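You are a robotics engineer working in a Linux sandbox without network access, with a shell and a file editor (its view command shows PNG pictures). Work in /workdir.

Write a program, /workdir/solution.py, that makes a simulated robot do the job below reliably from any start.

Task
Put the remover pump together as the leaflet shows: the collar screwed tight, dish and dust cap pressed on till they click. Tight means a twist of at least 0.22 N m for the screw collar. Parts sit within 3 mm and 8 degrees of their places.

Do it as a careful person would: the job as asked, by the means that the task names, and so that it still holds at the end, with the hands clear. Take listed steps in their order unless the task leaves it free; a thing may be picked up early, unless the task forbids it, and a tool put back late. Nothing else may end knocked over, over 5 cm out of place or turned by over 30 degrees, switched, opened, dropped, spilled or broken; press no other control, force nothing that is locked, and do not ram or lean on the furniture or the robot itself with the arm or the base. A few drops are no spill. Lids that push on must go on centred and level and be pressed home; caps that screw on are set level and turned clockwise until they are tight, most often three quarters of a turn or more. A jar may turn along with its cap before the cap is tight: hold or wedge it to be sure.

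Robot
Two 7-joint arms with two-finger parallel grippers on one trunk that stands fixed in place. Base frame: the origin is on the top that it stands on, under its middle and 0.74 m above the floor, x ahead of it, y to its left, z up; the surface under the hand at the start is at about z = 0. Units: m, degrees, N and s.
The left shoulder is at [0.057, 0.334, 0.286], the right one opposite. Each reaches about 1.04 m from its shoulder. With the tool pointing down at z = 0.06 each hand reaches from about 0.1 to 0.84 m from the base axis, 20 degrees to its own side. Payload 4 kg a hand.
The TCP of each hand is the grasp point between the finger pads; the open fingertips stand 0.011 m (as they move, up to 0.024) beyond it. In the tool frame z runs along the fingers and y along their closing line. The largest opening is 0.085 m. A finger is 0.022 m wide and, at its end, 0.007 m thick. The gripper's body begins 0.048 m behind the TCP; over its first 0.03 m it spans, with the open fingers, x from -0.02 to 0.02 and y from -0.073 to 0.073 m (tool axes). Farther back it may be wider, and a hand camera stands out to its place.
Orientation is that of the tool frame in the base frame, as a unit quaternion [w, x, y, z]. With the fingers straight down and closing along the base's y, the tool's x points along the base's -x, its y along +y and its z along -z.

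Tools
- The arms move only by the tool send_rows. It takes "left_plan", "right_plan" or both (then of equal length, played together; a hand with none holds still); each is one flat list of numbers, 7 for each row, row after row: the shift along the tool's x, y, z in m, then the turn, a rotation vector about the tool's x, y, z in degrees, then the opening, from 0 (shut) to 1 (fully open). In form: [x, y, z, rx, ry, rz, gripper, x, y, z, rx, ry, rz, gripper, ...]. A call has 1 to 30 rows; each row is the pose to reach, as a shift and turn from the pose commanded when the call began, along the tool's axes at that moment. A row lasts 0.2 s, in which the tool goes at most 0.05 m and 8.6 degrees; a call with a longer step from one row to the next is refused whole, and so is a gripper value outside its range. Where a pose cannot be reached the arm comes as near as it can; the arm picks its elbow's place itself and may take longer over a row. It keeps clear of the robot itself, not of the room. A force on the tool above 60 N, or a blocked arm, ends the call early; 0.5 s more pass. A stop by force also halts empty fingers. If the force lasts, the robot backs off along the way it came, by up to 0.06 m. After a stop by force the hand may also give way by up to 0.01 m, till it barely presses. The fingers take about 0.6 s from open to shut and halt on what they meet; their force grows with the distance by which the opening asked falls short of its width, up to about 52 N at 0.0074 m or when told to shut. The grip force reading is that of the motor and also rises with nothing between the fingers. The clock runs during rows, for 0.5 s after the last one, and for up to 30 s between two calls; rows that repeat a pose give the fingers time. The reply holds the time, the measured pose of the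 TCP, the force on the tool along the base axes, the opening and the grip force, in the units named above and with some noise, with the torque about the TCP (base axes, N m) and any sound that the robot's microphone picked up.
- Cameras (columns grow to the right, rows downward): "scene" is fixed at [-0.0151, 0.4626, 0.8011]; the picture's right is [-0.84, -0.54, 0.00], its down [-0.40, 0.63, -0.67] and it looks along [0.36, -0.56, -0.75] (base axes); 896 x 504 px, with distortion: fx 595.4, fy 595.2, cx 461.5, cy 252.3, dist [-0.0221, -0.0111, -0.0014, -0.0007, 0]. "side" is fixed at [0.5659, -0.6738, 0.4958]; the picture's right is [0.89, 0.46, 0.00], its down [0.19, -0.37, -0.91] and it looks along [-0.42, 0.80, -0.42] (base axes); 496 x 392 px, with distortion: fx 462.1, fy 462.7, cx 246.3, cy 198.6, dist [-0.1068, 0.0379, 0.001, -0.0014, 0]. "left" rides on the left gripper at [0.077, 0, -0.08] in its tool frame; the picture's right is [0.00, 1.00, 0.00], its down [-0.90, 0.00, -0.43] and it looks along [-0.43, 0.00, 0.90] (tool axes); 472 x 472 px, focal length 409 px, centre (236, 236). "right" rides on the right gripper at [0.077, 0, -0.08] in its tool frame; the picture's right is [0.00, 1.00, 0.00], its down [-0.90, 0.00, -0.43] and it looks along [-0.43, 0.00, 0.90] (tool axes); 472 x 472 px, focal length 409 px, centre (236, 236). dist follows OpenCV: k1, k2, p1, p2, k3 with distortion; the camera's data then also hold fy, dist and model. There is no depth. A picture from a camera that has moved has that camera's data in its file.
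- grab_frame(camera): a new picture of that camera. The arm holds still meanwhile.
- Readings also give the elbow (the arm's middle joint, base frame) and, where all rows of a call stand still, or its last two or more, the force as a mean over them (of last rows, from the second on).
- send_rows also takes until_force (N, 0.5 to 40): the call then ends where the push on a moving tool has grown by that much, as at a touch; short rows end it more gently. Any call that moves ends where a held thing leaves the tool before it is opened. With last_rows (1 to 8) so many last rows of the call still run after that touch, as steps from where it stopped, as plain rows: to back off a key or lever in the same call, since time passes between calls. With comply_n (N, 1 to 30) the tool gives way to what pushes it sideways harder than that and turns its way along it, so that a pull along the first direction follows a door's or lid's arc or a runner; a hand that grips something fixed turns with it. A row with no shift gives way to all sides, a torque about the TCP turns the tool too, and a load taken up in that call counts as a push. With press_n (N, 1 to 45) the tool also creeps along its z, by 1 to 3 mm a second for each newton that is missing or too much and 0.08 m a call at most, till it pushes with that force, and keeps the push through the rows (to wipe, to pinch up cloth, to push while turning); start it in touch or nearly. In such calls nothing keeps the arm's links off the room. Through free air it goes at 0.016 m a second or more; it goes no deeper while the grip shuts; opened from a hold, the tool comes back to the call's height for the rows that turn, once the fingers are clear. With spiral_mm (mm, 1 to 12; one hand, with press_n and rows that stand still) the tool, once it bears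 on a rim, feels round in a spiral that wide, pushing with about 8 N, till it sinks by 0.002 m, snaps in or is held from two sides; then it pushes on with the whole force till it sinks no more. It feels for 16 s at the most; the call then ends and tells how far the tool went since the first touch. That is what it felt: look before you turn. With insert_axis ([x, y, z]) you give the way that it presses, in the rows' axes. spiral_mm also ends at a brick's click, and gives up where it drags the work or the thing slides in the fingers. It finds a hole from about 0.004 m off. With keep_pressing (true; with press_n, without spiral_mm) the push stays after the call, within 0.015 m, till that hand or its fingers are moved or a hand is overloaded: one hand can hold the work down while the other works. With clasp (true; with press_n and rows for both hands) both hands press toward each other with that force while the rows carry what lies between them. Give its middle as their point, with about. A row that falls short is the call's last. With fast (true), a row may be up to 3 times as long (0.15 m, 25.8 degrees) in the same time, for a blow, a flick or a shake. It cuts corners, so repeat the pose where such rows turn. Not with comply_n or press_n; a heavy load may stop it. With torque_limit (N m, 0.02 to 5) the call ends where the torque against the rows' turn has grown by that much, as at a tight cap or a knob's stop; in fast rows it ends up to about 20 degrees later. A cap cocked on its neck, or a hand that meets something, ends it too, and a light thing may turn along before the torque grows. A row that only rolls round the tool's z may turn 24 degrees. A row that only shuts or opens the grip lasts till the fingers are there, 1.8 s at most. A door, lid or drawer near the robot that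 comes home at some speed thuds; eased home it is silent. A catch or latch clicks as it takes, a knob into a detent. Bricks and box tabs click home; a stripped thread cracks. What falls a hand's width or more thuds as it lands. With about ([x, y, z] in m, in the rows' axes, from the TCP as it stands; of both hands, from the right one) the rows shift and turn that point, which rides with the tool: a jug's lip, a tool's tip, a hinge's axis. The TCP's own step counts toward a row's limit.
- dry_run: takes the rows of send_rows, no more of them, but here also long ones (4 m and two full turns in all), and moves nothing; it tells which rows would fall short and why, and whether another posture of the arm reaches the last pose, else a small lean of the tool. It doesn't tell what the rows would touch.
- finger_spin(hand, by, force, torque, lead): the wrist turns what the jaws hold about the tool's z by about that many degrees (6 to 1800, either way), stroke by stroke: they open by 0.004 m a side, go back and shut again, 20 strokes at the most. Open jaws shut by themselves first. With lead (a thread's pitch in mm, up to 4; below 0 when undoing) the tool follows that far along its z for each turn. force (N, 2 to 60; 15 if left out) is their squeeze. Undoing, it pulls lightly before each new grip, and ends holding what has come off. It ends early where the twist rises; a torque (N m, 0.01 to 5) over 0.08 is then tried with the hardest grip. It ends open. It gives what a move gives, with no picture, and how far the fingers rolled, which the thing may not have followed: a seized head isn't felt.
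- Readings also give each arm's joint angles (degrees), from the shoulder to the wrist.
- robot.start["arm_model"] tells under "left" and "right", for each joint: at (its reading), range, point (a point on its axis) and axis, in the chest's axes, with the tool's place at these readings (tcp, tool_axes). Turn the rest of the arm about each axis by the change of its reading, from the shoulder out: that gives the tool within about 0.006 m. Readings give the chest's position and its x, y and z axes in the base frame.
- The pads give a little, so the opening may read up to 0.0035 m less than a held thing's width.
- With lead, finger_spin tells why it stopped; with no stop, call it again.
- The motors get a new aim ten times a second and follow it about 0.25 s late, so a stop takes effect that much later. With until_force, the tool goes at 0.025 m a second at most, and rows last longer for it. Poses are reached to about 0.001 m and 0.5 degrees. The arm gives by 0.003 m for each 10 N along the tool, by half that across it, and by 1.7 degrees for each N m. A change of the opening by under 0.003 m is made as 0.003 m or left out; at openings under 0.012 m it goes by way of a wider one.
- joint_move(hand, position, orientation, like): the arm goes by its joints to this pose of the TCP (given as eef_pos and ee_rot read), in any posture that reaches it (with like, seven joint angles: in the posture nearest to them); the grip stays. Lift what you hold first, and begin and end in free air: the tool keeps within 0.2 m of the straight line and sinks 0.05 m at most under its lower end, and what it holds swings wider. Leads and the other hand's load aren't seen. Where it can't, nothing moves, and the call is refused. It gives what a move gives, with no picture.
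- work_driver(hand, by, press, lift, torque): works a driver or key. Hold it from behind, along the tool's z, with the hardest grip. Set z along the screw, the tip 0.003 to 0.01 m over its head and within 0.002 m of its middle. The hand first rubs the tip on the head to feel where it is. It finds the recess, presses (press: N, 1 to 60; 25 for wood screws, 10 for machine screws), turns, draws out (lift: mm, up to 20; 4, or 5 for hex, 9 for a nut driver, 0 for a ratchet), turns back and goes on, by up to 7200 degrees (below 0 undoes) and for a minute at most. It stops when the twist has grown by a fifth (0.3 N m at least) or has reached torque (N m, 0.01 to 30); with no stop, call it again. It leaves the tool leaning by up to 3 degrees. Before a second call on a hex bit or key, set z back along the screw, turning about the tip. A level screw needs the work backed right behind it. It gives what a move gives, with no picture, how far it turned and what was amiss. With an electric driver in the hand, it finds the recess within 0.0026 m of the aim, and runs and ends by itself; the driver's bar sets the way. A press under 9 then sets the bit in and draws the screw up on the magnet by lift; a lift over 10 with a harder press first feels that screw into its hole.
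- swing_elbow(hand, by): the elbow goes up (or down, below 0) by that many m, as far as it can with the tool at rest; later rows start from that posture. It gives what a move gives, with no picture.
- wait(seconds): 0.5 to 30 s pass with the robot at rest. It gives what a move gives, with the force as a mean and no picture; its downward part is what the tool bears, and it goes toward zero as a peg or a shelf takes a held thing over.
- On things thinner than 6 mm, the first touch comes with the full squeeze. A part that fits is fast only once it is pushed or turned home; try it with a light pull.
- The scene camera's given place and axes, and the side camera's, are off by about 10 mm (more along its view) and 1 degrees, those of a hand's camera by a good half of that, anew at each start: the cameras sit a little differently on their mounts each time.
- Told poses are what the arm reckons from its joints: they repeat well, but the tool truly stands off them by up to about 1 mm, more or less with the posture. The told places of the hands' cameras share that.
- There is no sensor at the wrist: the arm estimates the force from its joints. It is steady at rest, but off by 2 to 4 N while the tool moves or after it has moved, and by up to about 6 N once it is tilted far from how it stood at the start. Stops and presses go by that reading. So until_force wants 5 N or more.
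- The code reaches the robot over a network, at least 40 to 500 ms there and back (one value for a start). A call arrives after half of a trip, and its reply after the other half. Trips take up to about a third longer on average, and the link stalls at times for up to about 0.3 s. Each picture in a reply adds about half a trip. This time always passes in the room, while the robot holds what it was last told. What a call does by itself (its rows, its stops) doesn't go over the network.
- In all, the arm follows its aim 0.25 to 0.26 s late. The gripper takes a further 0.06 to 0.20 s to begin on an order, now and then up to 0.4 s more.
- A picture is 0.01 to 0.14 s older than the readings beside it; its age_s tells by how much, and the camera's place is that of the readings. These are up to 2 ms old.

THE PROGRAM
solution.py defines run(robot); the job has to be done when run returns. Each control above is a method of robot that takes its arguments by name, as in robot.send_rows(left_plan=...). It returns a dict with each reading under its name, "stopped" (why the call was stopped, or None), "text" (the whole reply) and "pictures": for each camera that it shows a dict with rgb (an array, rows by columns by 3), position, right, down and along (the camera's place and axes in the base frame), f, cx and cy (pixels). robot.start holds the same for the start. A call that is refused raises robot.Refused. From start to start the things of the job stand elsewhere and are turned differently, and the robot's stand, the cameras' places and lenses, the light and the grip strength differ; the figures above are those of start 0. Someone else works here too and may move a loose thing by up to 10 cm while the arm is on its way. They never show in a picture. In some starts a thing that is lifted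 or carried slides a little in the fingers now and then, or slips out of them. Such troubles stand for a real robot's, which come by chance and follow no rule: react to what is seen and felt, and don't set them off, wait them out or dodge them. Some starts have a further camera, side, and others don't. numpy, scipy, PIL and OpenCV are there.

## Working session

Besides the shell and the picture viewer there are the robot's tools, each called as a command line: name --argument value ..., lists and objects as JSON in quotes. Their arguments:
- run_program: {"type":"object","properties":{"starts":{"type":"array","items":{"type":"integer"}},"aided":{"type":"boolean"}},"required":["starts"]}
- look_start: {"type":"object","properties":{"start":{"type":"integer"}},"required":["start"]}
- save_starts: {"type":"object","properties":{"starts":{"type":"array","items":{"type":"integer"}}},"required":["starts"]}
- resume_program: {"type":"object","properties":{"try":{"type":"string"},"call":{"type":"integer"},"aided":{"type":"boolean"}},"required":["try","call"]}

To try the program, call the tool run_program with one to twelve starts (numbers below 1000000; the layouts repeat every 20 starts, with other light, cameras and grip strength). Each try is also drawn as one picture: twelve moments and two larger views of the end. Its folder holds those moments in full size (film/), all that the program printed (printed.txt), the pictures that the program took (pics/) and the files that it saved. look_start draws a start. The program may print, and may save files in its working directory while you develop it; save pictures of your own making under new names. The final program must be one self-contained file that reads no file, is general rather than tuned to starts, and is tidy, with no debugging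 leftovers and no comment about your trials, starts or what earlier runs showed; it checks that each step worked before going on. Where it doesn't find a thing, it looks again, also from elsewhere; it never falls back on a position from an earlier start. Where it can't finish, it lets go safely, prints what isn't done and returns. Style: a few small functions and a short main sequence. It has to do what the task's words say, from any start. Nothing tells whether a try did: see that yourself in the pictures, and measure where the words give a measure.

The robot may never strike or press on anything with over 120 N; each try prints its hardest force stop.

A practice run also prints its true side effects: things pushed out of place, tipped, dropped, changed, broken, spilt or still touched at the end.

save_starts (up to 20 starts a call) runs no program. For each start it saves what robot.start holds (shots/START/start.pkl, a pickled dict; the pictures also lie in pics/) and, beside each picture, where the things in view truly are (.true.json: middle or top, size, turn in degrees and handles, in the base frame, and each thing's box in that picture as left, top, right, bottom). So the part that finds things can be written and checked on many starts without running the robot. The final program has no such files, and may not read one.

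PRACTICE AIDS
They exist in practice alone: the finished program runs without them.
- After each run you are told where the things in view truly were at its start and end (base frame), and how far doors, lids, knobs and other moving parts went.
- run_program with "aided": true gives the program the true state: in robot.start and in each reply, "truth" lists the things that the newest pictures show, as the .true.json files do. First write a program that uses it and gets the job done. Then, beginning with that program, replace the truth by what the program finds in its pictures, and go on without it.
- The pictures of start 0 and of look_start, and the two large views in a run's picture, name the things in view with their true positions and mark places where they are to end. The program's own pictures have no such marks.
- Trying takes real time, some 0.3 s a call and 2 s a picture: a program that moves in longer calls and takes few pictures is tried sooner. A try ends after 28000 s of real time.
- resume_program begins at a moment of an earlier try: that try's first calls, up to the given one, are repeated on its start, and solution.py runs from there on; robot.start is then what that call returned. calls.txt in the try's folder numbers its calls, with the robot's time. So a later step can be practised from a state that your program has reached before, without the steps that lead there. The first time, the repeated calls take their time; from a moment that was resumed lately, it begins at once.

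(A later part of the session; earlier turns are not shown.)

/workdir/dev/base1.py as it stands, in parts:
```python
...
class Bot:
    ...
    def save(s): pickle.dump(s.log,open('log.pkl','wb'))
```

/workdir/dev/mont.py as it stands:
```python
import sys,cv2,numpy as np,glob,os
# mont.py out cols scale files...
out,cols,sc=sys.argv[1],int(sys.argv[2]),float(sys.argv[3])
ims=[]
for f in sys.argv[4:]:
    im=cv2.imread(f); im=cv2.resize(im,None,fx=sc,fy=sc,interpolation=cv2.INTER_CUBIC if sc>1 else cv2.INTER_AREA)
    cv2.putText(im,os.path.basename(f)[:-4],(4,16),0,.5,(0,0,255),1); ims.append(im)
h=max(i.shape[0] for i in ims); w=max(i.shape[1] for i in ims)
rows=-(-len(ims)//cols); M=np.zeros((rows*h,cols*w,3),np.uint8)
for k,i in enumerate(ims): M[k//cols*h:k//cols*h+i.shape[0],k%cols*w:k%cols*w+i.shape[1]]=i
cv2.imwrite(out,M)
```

run_program --starts '[0,3,6,8]' --aided true

```text
start 0: the program ran to its end; ended at 35 s after 24 calls; force stops 0; side effects: none; picture: runs/005_start0/film.png
truly, at the start (base frame, m): neck seal middle [0.236, 0.081, 0.02], turned -83.0 degrees; pump barrel middle [0.25, 0.212, 0.019], turned 69.0 degrees; coil spring middle [0.274, -0.05, 0.024], turned 60.0 degrees; pump plunger middle [0.226, 0.16, 0.026], turned -83.0 degrees; screw collar middle [0.381, 0.103, 0.021], turned 92.0 degrees; pump dish middle [0.256, 0.0, 0.018], turned 13.0 degrees; dust cap middle [0.309, -0.107, 0.03], turned 167.0 degrees; ribbon reel middle [0.618, -0.286, 0.015], turned 7.0 degrees; remover pump leaflet middle [0.538, 0.005, 0.133], turned -82.0 degrees; ribbon reel middle [0.594, -0.42, 0.015], turned 7.0 degrees; pump bottle middle [0.326, 0.001, 0.051], turned -83.0 degrees; wrapping paper pack middle [0.522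, 0.458, 0.016], turned -80.0 degrees; small work board middle [0.286, -0.004, 0.037], turned -83.0 degrees
truly, at the end (base frame, m): neck seal middle [0.236, 0.081, 0.02], turned -83.0 degrees; pump barrel middle [0.25, 0.212, 0.019], turned 69.0 degrees; coil spring middle [0.274, -0.05, 0.024], turned 60.0 degrees; pump plunger middle [0.226, 0.16, 0.026], turned -83.0 degrees; screw collar middle [0.381, 0.103, 0.021], turned 92.0 degrees; pump dish middle [0.256, 0.0, 0.018], turned 13.0 degrees; dust cap middle [0.309, -0.107, 0.03], turned 167.0 degrees; purple shorts middle [0.204, 0.539, 0.038], its own corners (two of the hem, then the upper outer ends) [[0.199, 0.493, 0.005], [0.328, 0.518, 0.005], [0.313, 0.621, 0.01], [0.163, 0.628, 0.006]], the middle of its top edge [0.277, 0.568, 0.005], 18% lying open; washing tub middle [0.224, 0.548, 0.043], turned 7.0 degrees; wrapping paper pack middle [0.522, 0.458, 0.016], turned -80.0 degrees; pump bottle middle [0.326, 0.001, 0.051], turned -83.0 degrees; small work board middle [0.286, -0.004, 0.037], turned -83.0 degrees; remover pump leaflet middle [0.538, 0.005, 0.133], turned -82.0 degrees
left move err [0.  0.4 0.6] 0.5 t=1.2 p=[0.33, 0.3004, 0.3583] F=[0.1, -2.8, 0.6] M=[0.69, 0.0, 0.03] w=0.0851 gf=0.1 [] [-68.9, 32.4, -115.7, 101.1, 29.0, 93.4, 131.2]
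right move err [-0.2  0.1 -0.4] 0.34 t=3.2 p=[0.3298, -0.2999, 0.3196] F=[-0.1, 0.9, -0.1] M=[-0.05, 0.04, 0.01] w=0.0851 gf=0.0 [] [-90.8, 12.8, -108.6, 107.2, 12.3, 77.0, 158.9]
left move err [0.3 0.4 0.2] 0.04 t=5.4 p=[0.3432, 0.2404, 0.2751] F=[0.2, 0.5, 0.6] M=[0.03, -0.09, -0.07] w=0.0851 gf=0.0 [] [-33.1, 43.7, -82.3, 93.6, 23.6, 97.0, 126.3]
left move err [-0.2 -0.2 -0.1] 0.24 t=7.1 p=[0.3427, 0.0398, 0.2748] F=[-1.1, 0.0, -0.2] M=[-0.02, 0.04, 0.06] w=0.0851 gf=0.0 [] [1.1, 47.9, -72.1, 76.9, 21.6, 95.2, 110.3]
left move err [-0.5  1.4  0.2] 0.26 t=8.7 p=[0.3055, 0.0324, 0.1902] F=[0.5, -2.2, 0.2] M=[0.48, 0.27, 0.05] w=0.0851 gf=0.3 [] [5.8, 35.0, -67.8, 106.3, 36.3, 64.2, 92.9]
left move err [ 0.3 -0.1  0.2] 0.0 t=12.7 p=[0.3063, 0.0309, 0.1902] F=[-0.4, -0.2, 0.8] M=[0.12, -0.01, 0.01] w=0.0851 gf=0.3 [] [18.6, 24.6, -43.4, 106.5, 19.9, 56.7, 19.5]
left move err [ 0.1 -0.1 -0.8] 0.16 t=15.8 p=[0.3061, 0.0309, 0.1892] F=[0.5, -0.8, 0.9] M=[0.3, 0.09, 0.01] w=0.0851 gf=0.1 [] [34.9, 20.0, -20.2, 107.3, 8.4, 54.1, -58.9]
left move err [-0.4  0.   0.5] 0.36 t=19.3 p=[0.2996, 0.33, 0.2805] F=[-0.6, -3.6, 1.3] M=[0.68, -0.05, -0.21] w=0.0851 gf=0.0 [] [17.0, -7.9, 15.1, 118.7, 2.2, 69.1, 87.4]
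right move err [-0.2  0.1  0.2] 0.24 t=21.2 p=[0.3427, -0.2399, 0.2751] F=[0.1, 1.3, -0.4] M=[-0.28, -0.15, 0.15] w=0.0851 gf=0.1 [] [-28.7, 33.0, -64.9, 93.7, 14.6, 92.6, 140.0]
right move err [-0.5  0.8 -0.4] 0.18 t=23.1 p=[0.3424, -0.0392, 0.2745] F=[1.1, 0.0, -1.9] M=[0.12, 0.14, 0.02] w=0.0851 gf=0.0 [] [4.5, 41.7, -59.2, 77.2, 13.3, 92.5, 118.7]
right move err [-0.9  0.3 -0.2] 0.0 t=24.9 p=[0.3051, -0.0287, 0.1898] F=[0.6, 0.2, -0.8] M=[0.05, 0.18, -0.03] w=0.0851 gf=0.0 [] [12.1, 28.8, -55.1, 106.2, 27.4, 59.4, 101.7]
right move err [ 0.2 -0.   0.1] 0.11 t=28.1 p=[0.3062, -0.029, 0.1901] F=[1.1, -0.2, -0.5] M=[-0.01, 0.16, 0.06] w=0.0851 gf=0.0 [] [27.2, 21.9, -31.2, 106.5, 13.7, 55.3, 25.5]
right move err [-0.1 -0.4 -0.4] 0.26 t=31.2 p=[0.3059, -0.0294, 0.1896] F=[0.7, 0.1, -0.3] M=[-0.11, 0.21, -0.01] w=0.0851 gf=0.1 [] [42.5, 19.1, -10.5, 107.3, 4.3, 53.9, -54.8]
right move err [ 0.  -0.9  0.3] 0.61 t=34.5 p=[0.3, -0.3309, 0.2803] F=[0.8, 0.8, -0.8] M=[-0.11, 0.29, -0.08] w=0.0851 gf=0.1 [] [31.8, -9.4, 28.0, 119.2, 4.2, 69.0, 84.8]

start 3: the program ran to its end; ended at 35 s after 24 calls; force stops 0; side effects: none; picture: runs/005_start3/film.png
truly, at the start (base frame, m): neck seal middle [0.257, 0.152, 0.02], turned -84.0 degrees; pump barrel middle [0.402, -0.085, 0.021], turned 14.0 degrees; coil spring middle [0.277, 0.112, 0.024], turned 43.0 degrees; pump plunger middle [0.378, 0.326, 0.016], turned 50.0 degrees; screw collar middle [0.433, -0.017, 0.015], turned 54.0 degrees; pump dish middle [0.286, 0.007, 0.018], turned -111.0 degrees; dust cap middle [0.31, -0.064, 0.03], turned -70.0 degrees; pump bottle middle [0.346, 0.071, 0.051], turned -84.0 degrees; remover pump leaflet middle [0.569, 0.071, 0.133], turned -83.0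 degrees; small work board middle [0.306, 0.067, 0.037], turned -84.0 degrees; wrapping paper pack middle [0.548, 0.525, 0.016], turned -81.0 degrees; ribbon reel middle [0.634, -0.22, 0.015], turned 6.0 degrees
truly, at the end (base frame, m): neck seal middle [0.257, 0.152, 0.02], turned -84.0 degrees; pump barrel middle [0.402, -0.085, 0.021], turned 14.0 degrees; coil spring middle [0.277, 0.112, 0.024], turned 43.0 degrees; pump plunger middle [0.378, 0.326, 0.016], turned 50.0 degrees; screw collar middle [0.433, -0.017, 0.015], turned 54.0 degrees; pump dish middle [0.286, 0.007, 0.018], turned -111.0 degrees; dust cap middle [0.31, -0.064, 0.03], turned -70.0 degrees; pump bottle middle [0.346, 0.071, 0.051], turned -84.0 degrees; small work board middle [0.306, 0.067, 0.037], turned -84.0 degrees; purple shorts middle [0.231, 0.61, 0.038], its own corners (two of the hem, then the upper outer ends) [[0.226, 0.564, 0.005], [0.355, 0.587, 0.005], [0.341, 0.691, 0.01], [0.191, 0.7, 0.006]], the middle of its top edge [0.304, 0.639, 0.005], 18% lying open; washing tub middle [0.251, 0.619, 0.043], turned 6.0 degrees; ribbon reel middle [0.608, -0.353, 0.015], turned 6.0 degrees; wrapping paper pack middle [0.548, 0.525, 0.016], turned -81.0 degrees; remover pump leaflet middle [0.569, 0.071, 0.133], turned -83.0 degrees; ribbon reel middle [0.634, -0.22, 0.015], turned 6.0 degrees
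left move err [-0.4  0.2  0. ] 0.43 t=1.0 p=[0.3296, 0.3002, 0.32] F=[-0.8, 1.5, -1.6] M=[0.01, -0.02, -0.02] w=0.0852 gf=0.0 [] [105.4, -32.9, 62.0, 110.2, 28.8, 86.8, 130.5]
right move err [-0.7 -0.5 -0.3] 0.26 t=3.0 p=[0.3293, -0.3005, 0.3423] F=[-0.4, -0.3, 0.6] M=[-0.03, -0.18, -0.04] w=0.0852 gf=0.1 [] [5.8, -5.3, 0.0, 105.0, -0.2, 80.2, 174.2]
left move err [-0.2 -0.5 -0.8] 0.12 t=4.5 p=[0.3427, 0.2395, 0.2741] F=[-0.3, -0.3, -1.7] M=[0.09, 0.31, -0.02] w=0.0852 gf=0.0 [] [142.7, -41.5, 97.4, 96.9, 22.4, 95.8, 128.8]
left move err [0.2 0.2 0.4] 0.17 t=6.9 p=[0.3431, 0.0402, 0.2753] F=[0.7, -2.0, 0.5] M=[0.33, 0.11, -0.03] w=0.0852 gf=0.0 [] [175.5, -53.9, 94.4, 80.2, 29.5, 98.3, 102.6]
left move err [-0.4  0.7 -0.9] 0.34 t=8.6 p=[0.3256, 0.1017, 0.1891] F=[-0.4, -1.0, 0.3] M=[0.31, 0.14, 0.0] w=0.0852 gf=0.1 [] [163.2, -42.3, 92.0, 115.5, 45.4, 70.2, 90.4]
left move err [ 0.1 -0.5 -0.5] 0.27 t=11.9 p=[0.3261, 0.1005, 0.1895] F=[-3.4, -1.0, -1.0] M=[0.26, -0.27, 0.04] w=0.0852 gf=0.0 [] [169.7, -24.5, 115.8, 115.6, 26.8, 56.1, 22.7]
left move err [ 0.7  0.1 -0.1] 0.16 t=15.1 p=[0.3267, 0.1011, 0.1899] F=[-2.2, -1.0, -0.8] M=[0.3, -0.18, -0.07] w=0.0852 gf=0.0 [] [170.0, -24.2, 116.6, 115.4, 26.2, 56.1, -66.5]
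left move err [ 0.1  0.6 -0.4] 0.34 t=18.4 p=[0.3001, 0.3306, 0.2796] F=[0.3, -0.5, 0.8] M=[0.26, 0.26, -0.1] w=0.0852 gf=0.1 [] [110.9, -49.0, 53.8, 119.7, 37.5, 93.5, 24.0]
right move err [ 0.   0.6 -0.5] 0.23 t=19.8 p=[0.3429, -0.2394, 0.2744] F=[0.3, -0.1, -0.1] M=[0.06, 0.1, -0.07] w=0.0852 gf=0.0 [] [9.9, 19.1, -3.2, 95.1, -4.3, 90.2, 167.8]
right move err [ 0.6 -0.7  0.7] 0.12 t=22.4 p=[0.3435, -0.0407, 0.2756] F=[1.1, -0.9, -0.6] M=[0.2, 0.24, -0.01] w=0.0852 gf=0.0 [] [29.4, 29.8, -9.0, 78.2, -10.5, 92.2, 143.4]
right move err [-0.3 -0.6  0.1] 0.23 t=24.2 p=[0.3257, 0.0404, 0.1901] F=[0.3, 1.2, 1.0] M=[-0.14, 0.08, -0.08] w=0.0852 gf=0.1 [] [50.3, 26.7, -5.5, 94.6, 2.7, 58.9, 123.4]
right move err [0.  0.6 0.1] 0.3 t=28.3 p=[0.326, 0.0416, 0.1901] F=[-0.7, 0.0, -0.8] M=[-0.05, -0.16, -0.06] w=0.0852 gf=0.0 [] [64.4, 26.7, 15.1, 95.0, -8.1, 59.4, 43.4]
right move err [-0.3  0.4  0.3] 0.36 t=31.6 p=[0.3257, 0.0414, 0.1903] F=[1.4, 0.5, 0.0] M=[0.06, 0.15, -0.18] w=0.0852 gf=0.1 [] [79.9, 29.4, 38.5, 96.0, -20.6, 61.6, -35.1]
right move err [-0.8 -0.4  0.1] 0.36 t=35.0 p=[0.2992, -0.3304, 0.2801] F=[0.3, -0.3, 0.9] M=[0.13, -0.02, 0.05] w=0.0852 gf=0.1 [] [62.0, -14.6, 50.0, 119.6, 11.7, 70.6, 73.3]

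start 6: the program ran to its end; ended at 35 s after 24 calls; force stops 0; side effects: none; picture: runs/005_start6/film.png
truly, at the start (base frame, m): neck seal middle [0.214, 0.128, 0.02], turned -97.0 degrees; pump barrel middle [0.379, 0.064, 0.011], turned -111.0 degrees; coil spring middle [0.347, 0.029, 0.006], turned -97.0 degrees; pump plunger middle [0.24, 0.246, 0.026], turned 104.0 degrees; screw collar middle [0.375, 0.139, 0.015], turned -138.0 degrees; pump dish middle [0.19, -0.05, 0.018], turned -97.0 degrees; dust cap middle [0.215, -0.173, 0.03], turned -118.0 degrees; remover pump leaflet middle [0.51, 0.002, 0.133], turned -97.0 degrees; ribbon reel middle [0.497, -0.319, 0.015], turned -7.0 degrees; pump bottle middle [0.282, 0.029, 0.051], turned -97.0 degrees; small work board middle [0.243, 0.034, 0.037], turned -97.0 degrees; ribbon reel middle [0.441, -0.443, 0.015], turned -7.0 degrees
truly, at the end (base frame, m): neck seal middle [0.214, 0.128, 0.02], turned -97.0 degrees; pump barrel middle [0.379, 0.064, 0.011], turned -111.0 degrees; coil spring middle [0.347, 0.029, 0.006], turned -97.0 degrees; pump plunger middle [0.24, 0.246, 0.026], turned 104.0 degrees; screw collar middle [0.375, 0.139, 0.015], turned -138.0 degrees; pump dish middle [0.19, -0.05, 0.018], turned -97.0 degrees; dust cap middle [0.215, -0.173, 0.03], turned -118.0 degrees; ribbon reel middle [0.441, -0.443, 0.015], turned -7.0 degrees; ribbon reel middle [0.497, -0.319, 0.015], turned -7.0 degrees; purple shorts middle [0.293, 0.581, 0.038], its own corners (two of the hem, then the upper outer ends) [[0.277, 0.537, 0.005], [0.408, 0.53, 0.005], [0.419, 0.634, 0.01], [0.275, 0.677, 0.006]], the middle of its top edge [0.371, 0.592, 0.005], 18%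 lying open; washing tub middle [0.315, 0.585, 0.043], turned -7.0 degrees; pump bottle middle [0.282, 0.029, 0.051], turned -97.0 degrees; wrapping paper pack middle [0.582, 0.426, 0.016], turned -94.0 degrees; small work board middle [0.243, 0.034, 0.037], turned -97.0 degrees; remover pump leaflet middle [0.51, 0.002, 0.133], turned -97.0 degrees
left move err [ 0.8 -0.9 -0.6] 0.11 t=2.0 p=[0.3308, 0.2991, 0.3866] F=[1.2, 0.0, -0.5] M=[0.16, 0.19, -0.1] w=0.0852 gf=0.2 [] [13.8, -5.9, 6.7, 97.3, 0.7, 88.6, 172.8]
right move err [-0.2 -0.5  0.1] 0.16 t=4.3 p=[0.3298, -0.3005, 0.3303] F=[2.1, 0.8, -1.3] M=[-0.27, 0.34, -0.11] w=0.0852 gf=0.1 [] [-4.4, -4.8, -9.4, 106.6, -0.8, 78.0, 175.2]
left move err [0.1 0.1 0.8] 0.13 t=6.6 p=[0.343, 0.2401, 0.2757] F=[1.6, 0.2, -1.3] M=[0.2, 0.17, 0.04] w=0.0852 gf=0.0 [] [15.3, 18.9, 4.2, 95.2, -5.9, 90.7, 170.4]
left move err [ 0.2 -0.3 -0. ] 0.33 t=8.6 p=[0.3431, 0.0397, 0.2749] F=[-0.4, 0.6, 0.9] M=[0.13, -0.06, -0.1] w=0.0852 gf=0.1 [] [33.7, 29.6, -2.2, 78.3, -13.1, 92.9, 146.2]
left move err [-0.2  0.2  0.1] 0.23 t=10.2 p=[0.2618, 0.0592, 0.1901] F=[1.5, 0.8, -0.9] M=[0.18, 0.19, -0.05] w=0.0852 gf=0.1 [] [49.5, 12.7, -4.1, 116.1, 1.0, 51.1, 125.9]
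left move err [ 0.2 -0.1 -0.1] 0.11 t=13.5 p=[0.2622, 0.0589, 0.1899] F=[0.1, 0.0, -0.4] M=[0.18, -0.02, 0.15] w=0.0852 gf=0.1 [] [62.2, 12.6, 10.9, 116.3, -2.9, 51.4, 40.2]
left move err [1.  0.3 0.4] 0.38 t=16.7 p=[0.263, 0.0593, 0.1904] F=[-0.1, 0.9, -0.9] M=[-0.1, 0.01, -0.01] w=0.0852 gf=0.0 [] [75.2, 13.1, 27.0, 116.7, -7.7, 51.7, -44.3]
left move err [-0.1 -0.2 -0.1] 0.47 t=19.9 p=[0.2999, 0.3298, 0.2799] F=[-0.4, -1.0, -0.3] M=[0.31, -0.14, 0.06] w=0.0852 gf=0.0 [] [63.2, -15.5, 50.4, 119.9, 12.5, 70.3, 72.3]
right move err [-0.4  0.4 -0.4] 0.26 t=21.5 p=[0.3425, -0.2396, 0.2745] F=[0.1, -1.0, -0.7] M=[-0.1, 0.1, -0.22] w=0.0852 gf=0.1 [] [2.3, 19.6, -13.7, 95.0, -2.0, 89.9, 164.1]
right move err [-1.   0.7 -0.6] 0.23 t=23.3 p=[0.3419, -0.0393, 0.2743] F=[1.1, -1.3, -1.9] M=[0.09, 0.07, 0.06] w=0.0852 gf=0.1 [] [24.2, 30.9, -18.4, 78.1, -6.7, 91.5, 139.3]
right move err [-0.3 -0.1  0.3] 0.26 t=24.9 p=[0.2617, -0.0011, 0.1903] F=[0.1, 0.9, -1.0] M=[-0.27, -0.1, 0.02] w=0.0852 gf=0.0 [] [44.1, 19.5, -18.6, 107.6, 7.7, 53.9, 113.8]
right move err [-0.4  0.2  0. ] 0.3 t=28.2 p=[0.2616, -0.0008, 0.19] F=[0.7, -0.3, -0.7] M=[-0.1, 0.17, -0.09] w=0.0852 gf=0.0 [] [58.5, 18.5, 0.4, 107.7, -0.3, 54.0, 32.2]
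right move err [-0.2  0.1  0.7] 0.26 t=31.5 p=[0.2618, -0.0009, 0.1907] F=[0.3, -0.5, -1.1] M=[-0.14, -0.1, -0.04] w=0.0852 gf=0.1 [] [73.5, 18.5, 19.8, 108.5, -7.8, 54.2, -50.2]
right move err [-0.4 -0.7 -0.2] 0.42 t=34.7 p=[0.2996, -0.3307, 0.2798] F=[0.7, -0.4, -1.3] M=[0.0, 0.07, -0.01] w=0.0852 gf=0.1 [] [54.3, -12.8, 45.3, 119.6, 9.2, 69.8, 77.2]

start 8: the program ran to its end; ended at 38 s after 24 calls; force stops 0; side effects: none; picture: runs/005_start8/film.png
truly, at the start (base frame, m): neck seal middle [0.197, 0.15, 0.02], turned -96.0 degrees; pump barrel middle [0.278, 0.266, 0.02], turned -69.0 degrees; coil spring middle [0.281, 0.197, 0.024], turned 40.0 degrees; pump plunger middle [0.226, 0.315, 0.006], turned -174.0 degrees; screw collar middle [0.249, -0.015, 0.025], turned 171.0 degrees; pump dish middle [0.212, -0.195, 0.008], turned 2.0 degrees; dust cap middle [0.201, -0.082, 0.03], turned -118.0 degrees; remover pump leaflet middle [0.457, 0.016, 0.133], turned -99.0 degrees; pump bottle middle [0.267, 0.052, 0.051], turned -96.0 degrees; small work board middle [0.227, 0.056, 0.037], turned -96.0 degrees; ribbon reel middle [0.485, -0.294, 0.015], turned -6.0 degrees; wrapping paper pack middle [0.563, 0.452, 0.016], turned -93.0 degrees
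truly, at the end (base frame, m): neck seal middle [0.197, 0.15, 0.02], turned -96.0 degrees; pump barrel middle [0.278, 0.266, 0.02], turned -69.0 degrees; coil spring middle [0.281, 0.197, 0.024], turned 40.0 degrees; pump plunger middle [0.226, 0.315, 0.006], turned -174.0 degrees; screw collar middle [0.249, -0.015, 0.025], turned 171.0 degrees; pump dish middle [0.212, -0.195, 0.008], turned 2.0 degrees; dust cap middle [0.201, -0.082, 0.03], turned -118.0 degrees; ribbon reel middle [0.431, -0.419, 0.015], turned -6.0 degrees; ribbon reel middle [0.485, -0.294, 0.015], turned -6.0 degrees; pump bottle middle [0.267, 0.052, 0.051], turned -96.0 degrees; purple shorts middle [0.272, 0.603, 0.038], its own corners (two of the hem, then the upper outer ends) [[0.256, 0.56, 0.005], [0.387, 0.554, 0.005], [0.397, 0.658, 0.01], [0.252, 0.7, 0.006]], the middle of its top edge [0.349, 0.615, 0.005], 18% lying open; washing tub middle [0.293, 0.608, 0.043], turned -6.0 degrees; small work board middle [0.227, 0.056, 0.037], turned -96.0 degrees; wrapping paper pack middle [0.563, 0.452, 0.016], turned -93.0 degrees; remover pump leaflet middle [0.457, 0.016, 0.133], turned -99.0 degrees
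left move err [0.  0.5 0.2] 0.47 t=1.1 p=[0.33, 0.3005, 0.3719] F=[2.0, 0.6, 0.9] M=[-0.08, 0.32, -0.07] w=0.0853 gf=0.0 [] [105.7, -32.5, 57.9, 101.5, 27.4, 96.0, 130.8]
right move err [0.3 1.1 0.6] 0.2 t=3.5 p=[0.3303, -0.2989, 0.3839] F=[-0.5, -2.3, -1.8] M=[0.32, 0.01, -0.09] w=0.0853 gf=0.1 [] [3.7, -5.8, -2.2, 97.8, -0.3, 87.9, 174.3]
left move err [-0.2 -1.  -0.1] 0.54 t=5.0 p=[0.3427, 0.239, 0.2748] F=[3.5, -1.0, 3.9] M=[0.12, 0.18, 0.16] w=0.0853 gf=0.0 [] [143.1, -42.4, 96.5, 96.6, 23.0, 96.6, 127.7]
left move err [0.2 0.3 0.3] 0.23 t=7.6 p=[0.3431, 0.0403, 0.2752] F=[3.2, -0.1, 2.5] M=[-0.23, 0.22, 0.13] w=0.0853 gf=0.0 [] [175.3, -53.9, 94.2, 80.5, 29.5, 98.1, 102.7]
left move err [-0.8  0.6  0. ] 0.28 t=9.4 p=[0.2462, 0.0826, 0.19] F=[2.2, 0.2, 0.8] M=[0.1, 0.37, 0.08] w=0.0853 gf=0.0 [] [169.4, -35.8, 89.8, 122.1, 40.5, 64.7, 80.5]
left move err [-0.4  0.1  0.3] 0.18 t=12.8 p=[0.2466, 0.0821, 0.1903] F=[0.5, 1.3, 1.9] M=[-0.31, 0.12, 0.15] w=0.0853 gf=0.0 [] [173.6, -19.4, 109.9, 121.9, 22.6, 53.5, 13.6]
left move err [-0.4  0.1  0. ] 0.0 t=16.3 p=[0.2466, 0.0821, 0.19] F=[1.5, 2.1, 1.2] M=[-0.22, 0.35, 0.1] w=0.0853 gf=0.1 [] [173.3, -19.7, 109.2, 122.0, 23.2, 53.6, -77.3]
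left move err [0.3 0.4 0.2] 0.32 t=19.8 p=[0.3003, 0.3304, 0.2802] F=[2.7, 0.3, 0.5] M=[-0.13, 0.28, -0.02] w=0.0853 gf=0.2 [] [119.1, -56.9, 48.9, 119.6, 40.1, 101.8, 13.0]
right move err [-0.1 -1.   0.7] 0.17 t=22.1 p=[0.3428, -0.241, 0.2756] F=[-1.7, 0.3, -1.4] M=[-0.08, -0.16, 0.04] w=0.0853 gf=0.1 [] [7.7, 19.0, -5.7, 95.1, -3.9, 90.3, 167.4]
right move err [ 0.4 -0.6 -1.4] 0.13 t=24.8 p=[0.3433, -0.0406, 0.2735] F=[-0.9, -0.2, 0.1] M=[0.13, 0.04, 0.05] w=0.0853 gf=0.0 [] [27.9, 30.2, -11.5, 78.4, -9.6, 91.8, 142.6]
right move err [-0.   0.  -0.2] 0.28 t=26.7 p=[0.247, 0.022, 0.1898] F=[0.0, -1.5, -0.7] M=[0.22, -0.01, -0.1] w=0.0853 gf=0.1 [] [52.4, 20.6, -12.4, 105.2, 5.3, 54.9, 112.6]
right move err [0.4 0.2 0.1] 0.26 t=30.8 p=[0.2474, 0.0222, 0.1901] F=[-1.1, -1.2, -1.2] M=[0.2, -0.11, -0.03] w=0.0853 gf=0.1 [] [68.3, 19.9, 8.7, 105.6, -3.8, 55.0, 32.1]
right move err [ 0.2 -0.6 -0.2] 0.36 t=34.3 p=[0.2472, 0.0214, 0.1898] F=[-1.0, -0.8, -1.0] M=[0.06, -0.02, 0.0] w=0.0853 gf=0.0 [] [82.9, 20.6, 28.2, 106.8, -11.8, 55.2, -49.5]
right move err [-0.2 -0.2  0.4] 0.14 t=37.9 p=[0.2998, -0.3302, 0.2804] F=[-0.6, -0.4, -2.0] M=[-0.11, 0.01, -0.11] w=0.0853 gf=0.1 [] [65.3, -15.8, 51.6, 119.7, 13.2, 70.8, 71.0]
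```

```bash
cd /workdir; ls runs; python3 dev/mont.py v/a.png 5 .8 runs/*_start6/{left,right}?.png runs/*_start8/{left,right}?.png
```

```text
002_start0
003_start0
004_start0
005_start0
005_start3
005_start6
005_start8
```

View /workdir/v/a.png

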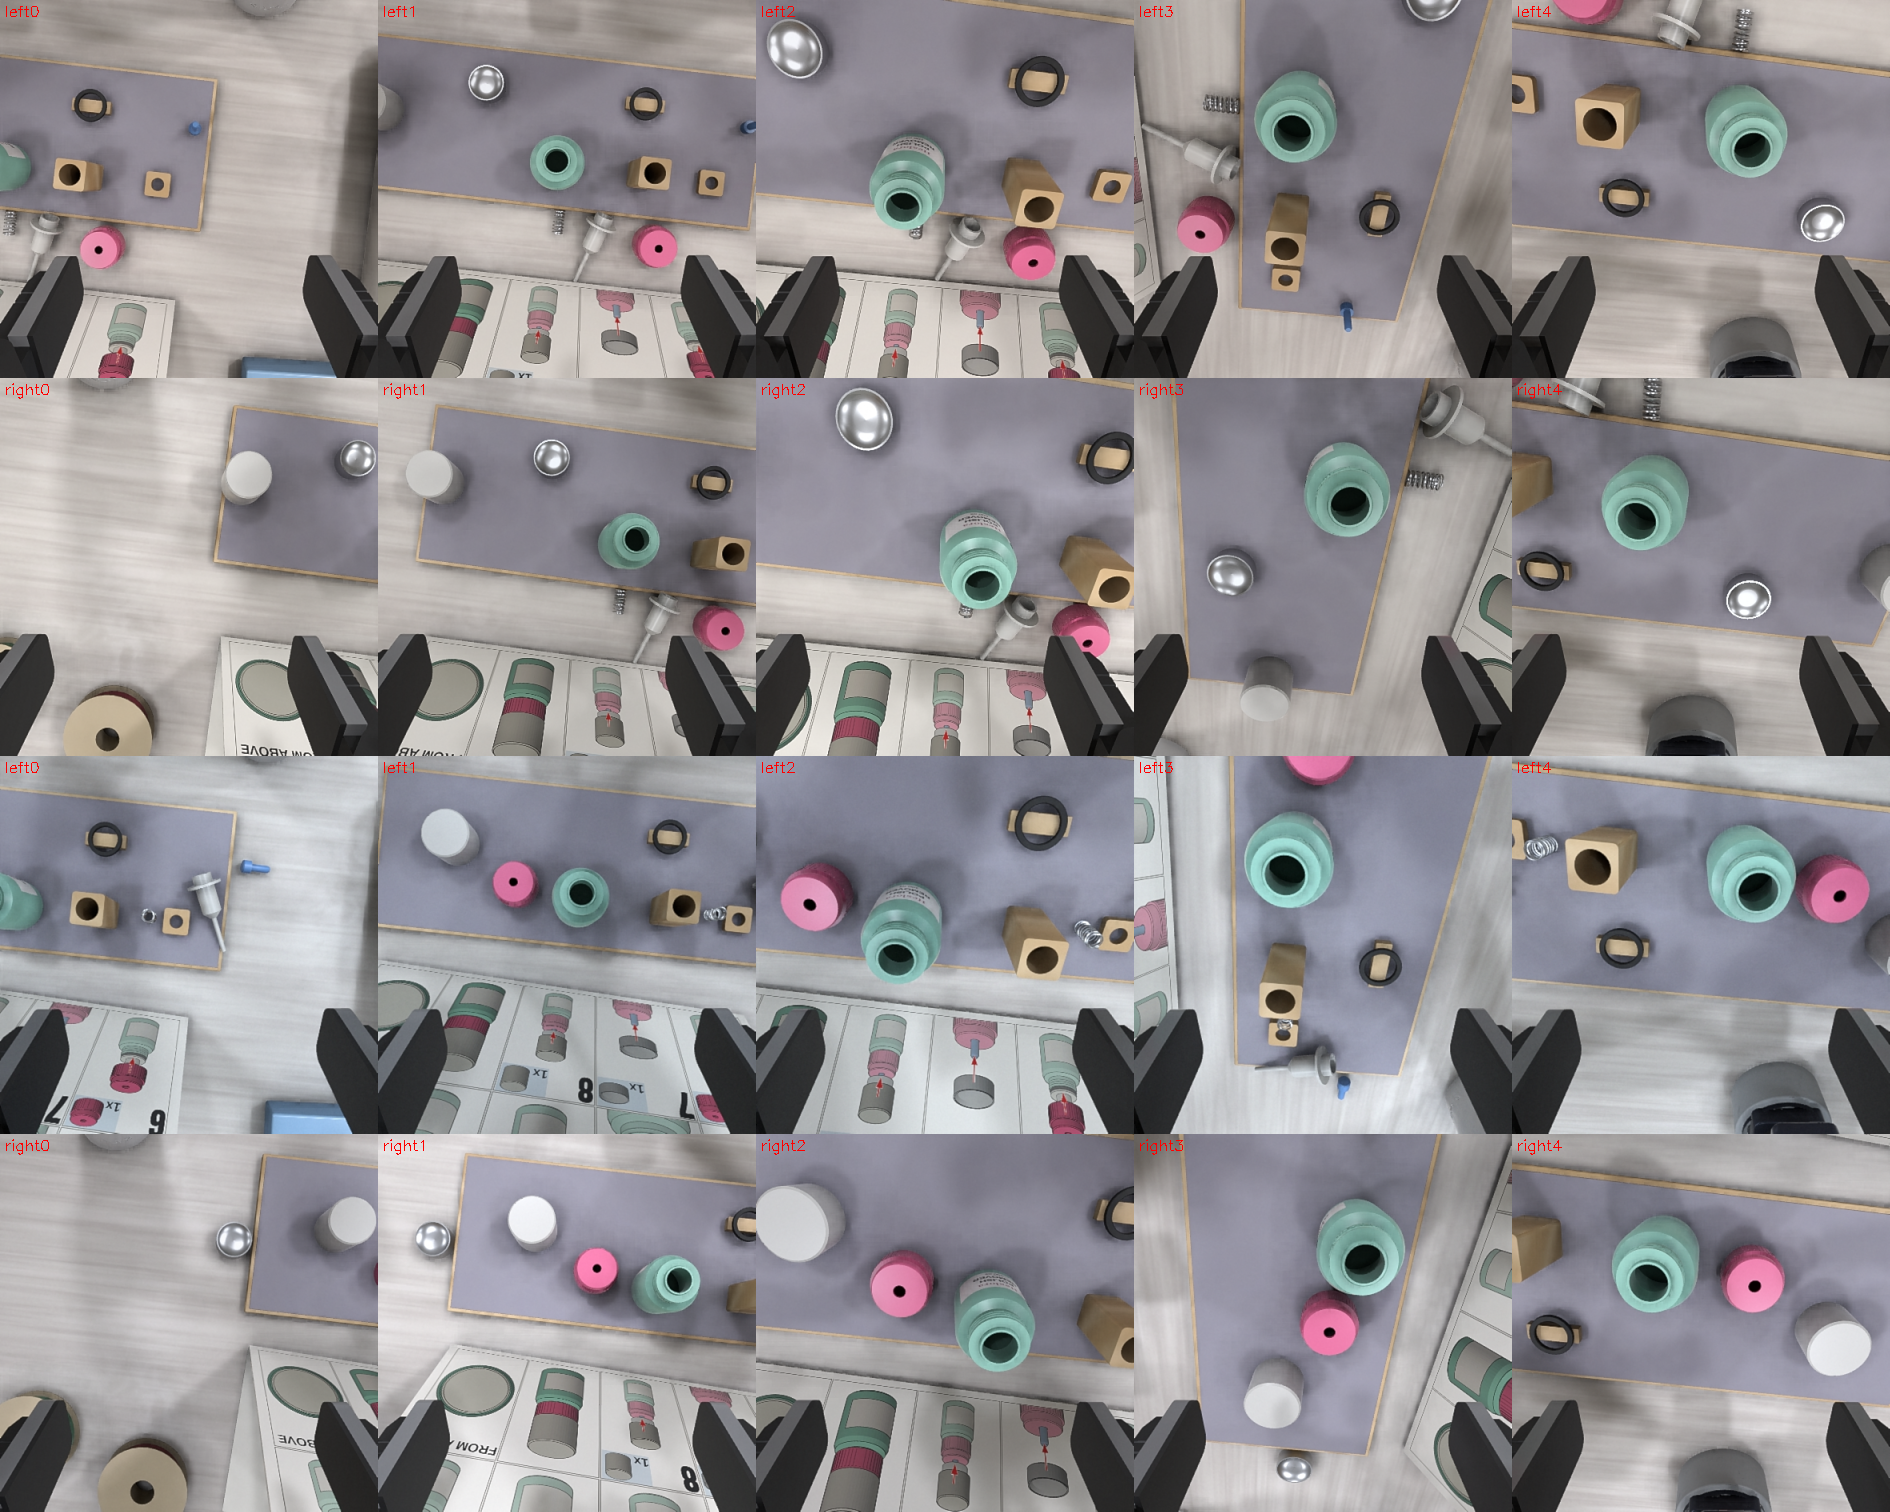

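```bash
cd /workdir; cat > dev/ba.py <<'EOF'
# independent feature-based calibration, used only to measure the shapes
import numpy as np, cv2, pickle, sys
from scipy.spatial.transform import Rotation as Rot
from scipy.optimize import least_squares
def load(f,h):
    return [dict(o['pictures'][h],name=o['name']) for o in pickle.load(open(f,'rb')) if h in o['pictures']]
def cam(p,m):
    R=np.c_[p['right'],p['down'],p['along']]; U,_,V=np.linalg.svd(R); R=U@V
    return p['position']+R@m[:3], R@Rot.from_rotvec(m[3:6]).as_matrix()
def calib(P):
    sift=cv2.SIFT_create(contrastThreshold=.015); F=[]
    for p in P:
        g=cv2.cvtColor(p['rgb'],cv2.COLOR_RGB2GRAY); mask=np.full(g.shape,255,np.uint8); mask[305:,:115]=0; mask[305:,355:]=0
        k,d=sift.detectAndCompute(g,mask); F.append((np.array([x.pt for x in k])-.25,d))
    M=[]
    for i in range(len(P)):
        for j in range(i):
            mm=[a for a,b in cv2.BFMatcher().knnMatch(F[i][1],F[j][1],k=2) if a.distance<.7*b.distance]
            if len(mm)>3: M.append((i,j,F[i][0][[a.queryIdx for a in mm]],F[j][0][[a.trainIdx for a in mm]]))
    def res(m):
        C=[cam(p,m) for p in P]; out=[]
        for i,j,a,b in M:
            f=408.9+m[6]
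            da=np.c_[(a-235.5)/f,np.ones(len(a))]@C[i][1].T; db=np.c_[(b-235.5)/f,np.ones(len(a))]@C[j][1].T
            da/=np.linalg.norm(da,axis=1)[:,None]; db/=np.linalg.norm(db,axis=1)[:,None]
            t=C[j][0]-C[i][0]; t/=np.linalg.norm(t)
            e=np.cross(da,db)@t
            out.append(f*e/np.sqrt((np.cross(da,t)**2).sum(1)+(np.cross(db,t)**2).sum(1)))
        return np.r_[np.concatenate(out),m[:3]/.005,m[3:6]/.01,m[6]/.01]
    m=np.zeros(7)
    for s in (8,3,1,.5): m=least_squares(res,m,loss='cauchy',f_scale=s,x_scale=[.001]*3+[.002]*3+[1]).x
    r=res(m); print(len(r),(abs(r)<1).sum(),np.median(abs(r)),np.round(m[:3]*1e3,1),np.round(np.degrees(m[3:6]),2),m[6])
    return m
if __name__=='__main__':
    for h in ('left','right'):
        A=[load(f'runs/{r}_start0/log.pkl',h) for r in ('003','005')]
        B=[dict(o['pictures'][h]) for o in pickle.load(open('runs/002_start0/log.pkl','rb')) if h in o['pictures']]
        for P in (A[0],A[1],A[0]+A[1]+B): m=calib(P)
        np.save(f'dev/m0_{h}.npy',m)
EOF
time python3 dev/ba.py
```

```text
1550 238 30.788031288523108 [ 2.3 -6.8  1.8] [ 0.22  0.08 -0.46] -4.397126853908627e-05
208 56 4.72156054415481 [ 4.7 24.5 -6.4] [ 5.27 -0.47 -0.78] -8.183741227164085e-06
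5077 1162 24.385446775830662 [ 2.  -7.1  2.8] [ 0.2   0.13 -0.21] -4.342178784540948e-05
364 109 9.121779637639758 [ 0.4  3.5 -6.1] [ 0.14 -0.32  0.76] -2.7695276108866977e-06
124 33 7.445694802641966 [ 0.2  0.1 -3. ] [-0.04 -0.15  1.81] 1.7809252098035889e-06
2085 633 17.483472695023483 [ 2.2  0.5 -7. ] [-0.11 -0.31  0.64] -8.309805802222137e-05
real	0m22.519s
user	0m31.817s
sys	0m0.914s
```

```bash
cd /workdir; cat > dev/rect.py <<'EOF'
import numpy as np, cv2, sys
sys.path.insert(0,'dev')
from ba import load, cam
m=np.load('dev/m0_left.npy'); P={p['name']:p for r in ('003','005') for p in load(f'runs/{r}_start0/log.pkl','left')}
def rect(p,o,eu,ev,nu,nv,s):
    c,R=cam(p,m); U,V=np.meshgrid(np.arange(nu*s)/s,np.arange(nv*s)/s)
    X=o+(U[...,None]*eu+V[...,None]*ev)/1000; Q=(X-c)@R
    im=cv2.remap(p['rgb'][...,::-1].copy(),(Q[...,0]/Q[...,2]*408.9+235.5).astype('f'),(Q[...,1]/Q[...,2]*408.9+235.5).astype('f'),cv2.INTER_CUBIC)
    return im
def grid(im,s,u0,v0,st=10):
    for k in range(0,im.shape[1]//s,st):
        im[:8,k*s]=(0,0,255); im[::st*s,k*s]=(0,0,255); cv2.putText(im,str(k+u0),(k*s-8,20),0,.35,(0,0,255))
    for k in range(0,im.shape[0]//s,st):
        im[k*s,:8]=(0,0,255); cv2.putText(im,str(v0(k)),(10,k*s+4),0,.35,(0,0,255))
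    return im
Z=np.array([0,0,1.]); out=[]
for n,c in (('bottle2',[.326,.001,.01]),('bottle3',[.326,.001,.01])):
    e=cam(P[n],m)[0]-c; e[2]=0; e/=np.linalg.norm(e); eu=np.cross(Z,e)
    out.append(grid(rect(P[n],np.array(c)-eu*.04+Z*.1,eu,-Z,80,110,7),7,-40,lambda k:100-k))
a=np.array([np.cos(np.radians(69))*0,0,0])
c=np.array([.25,.212,.019]); t=np.radians(76)
for yaw in (-21,):
    a=np.array([np.cos(np.radians(yaw))*np.sin(t),np.sin(np.radians(yaw))*np.sin(t),np.cos(t)])
    e=cam(P['barrel2'],m)[0]-c; eu=np.cross(a,e); eu/=np.linalg.norm(eu)
    out.append(grid(rect(P['barrel2'],c-a*.0435-eu*.04+a*.1,eu,-a,80,110,7),7,-40,lambda k:100-k))
cv2.imwrite('v/a.png',np.hstack(out))
EOF
python3 dev/rect.py
```

```text
(no output)
```

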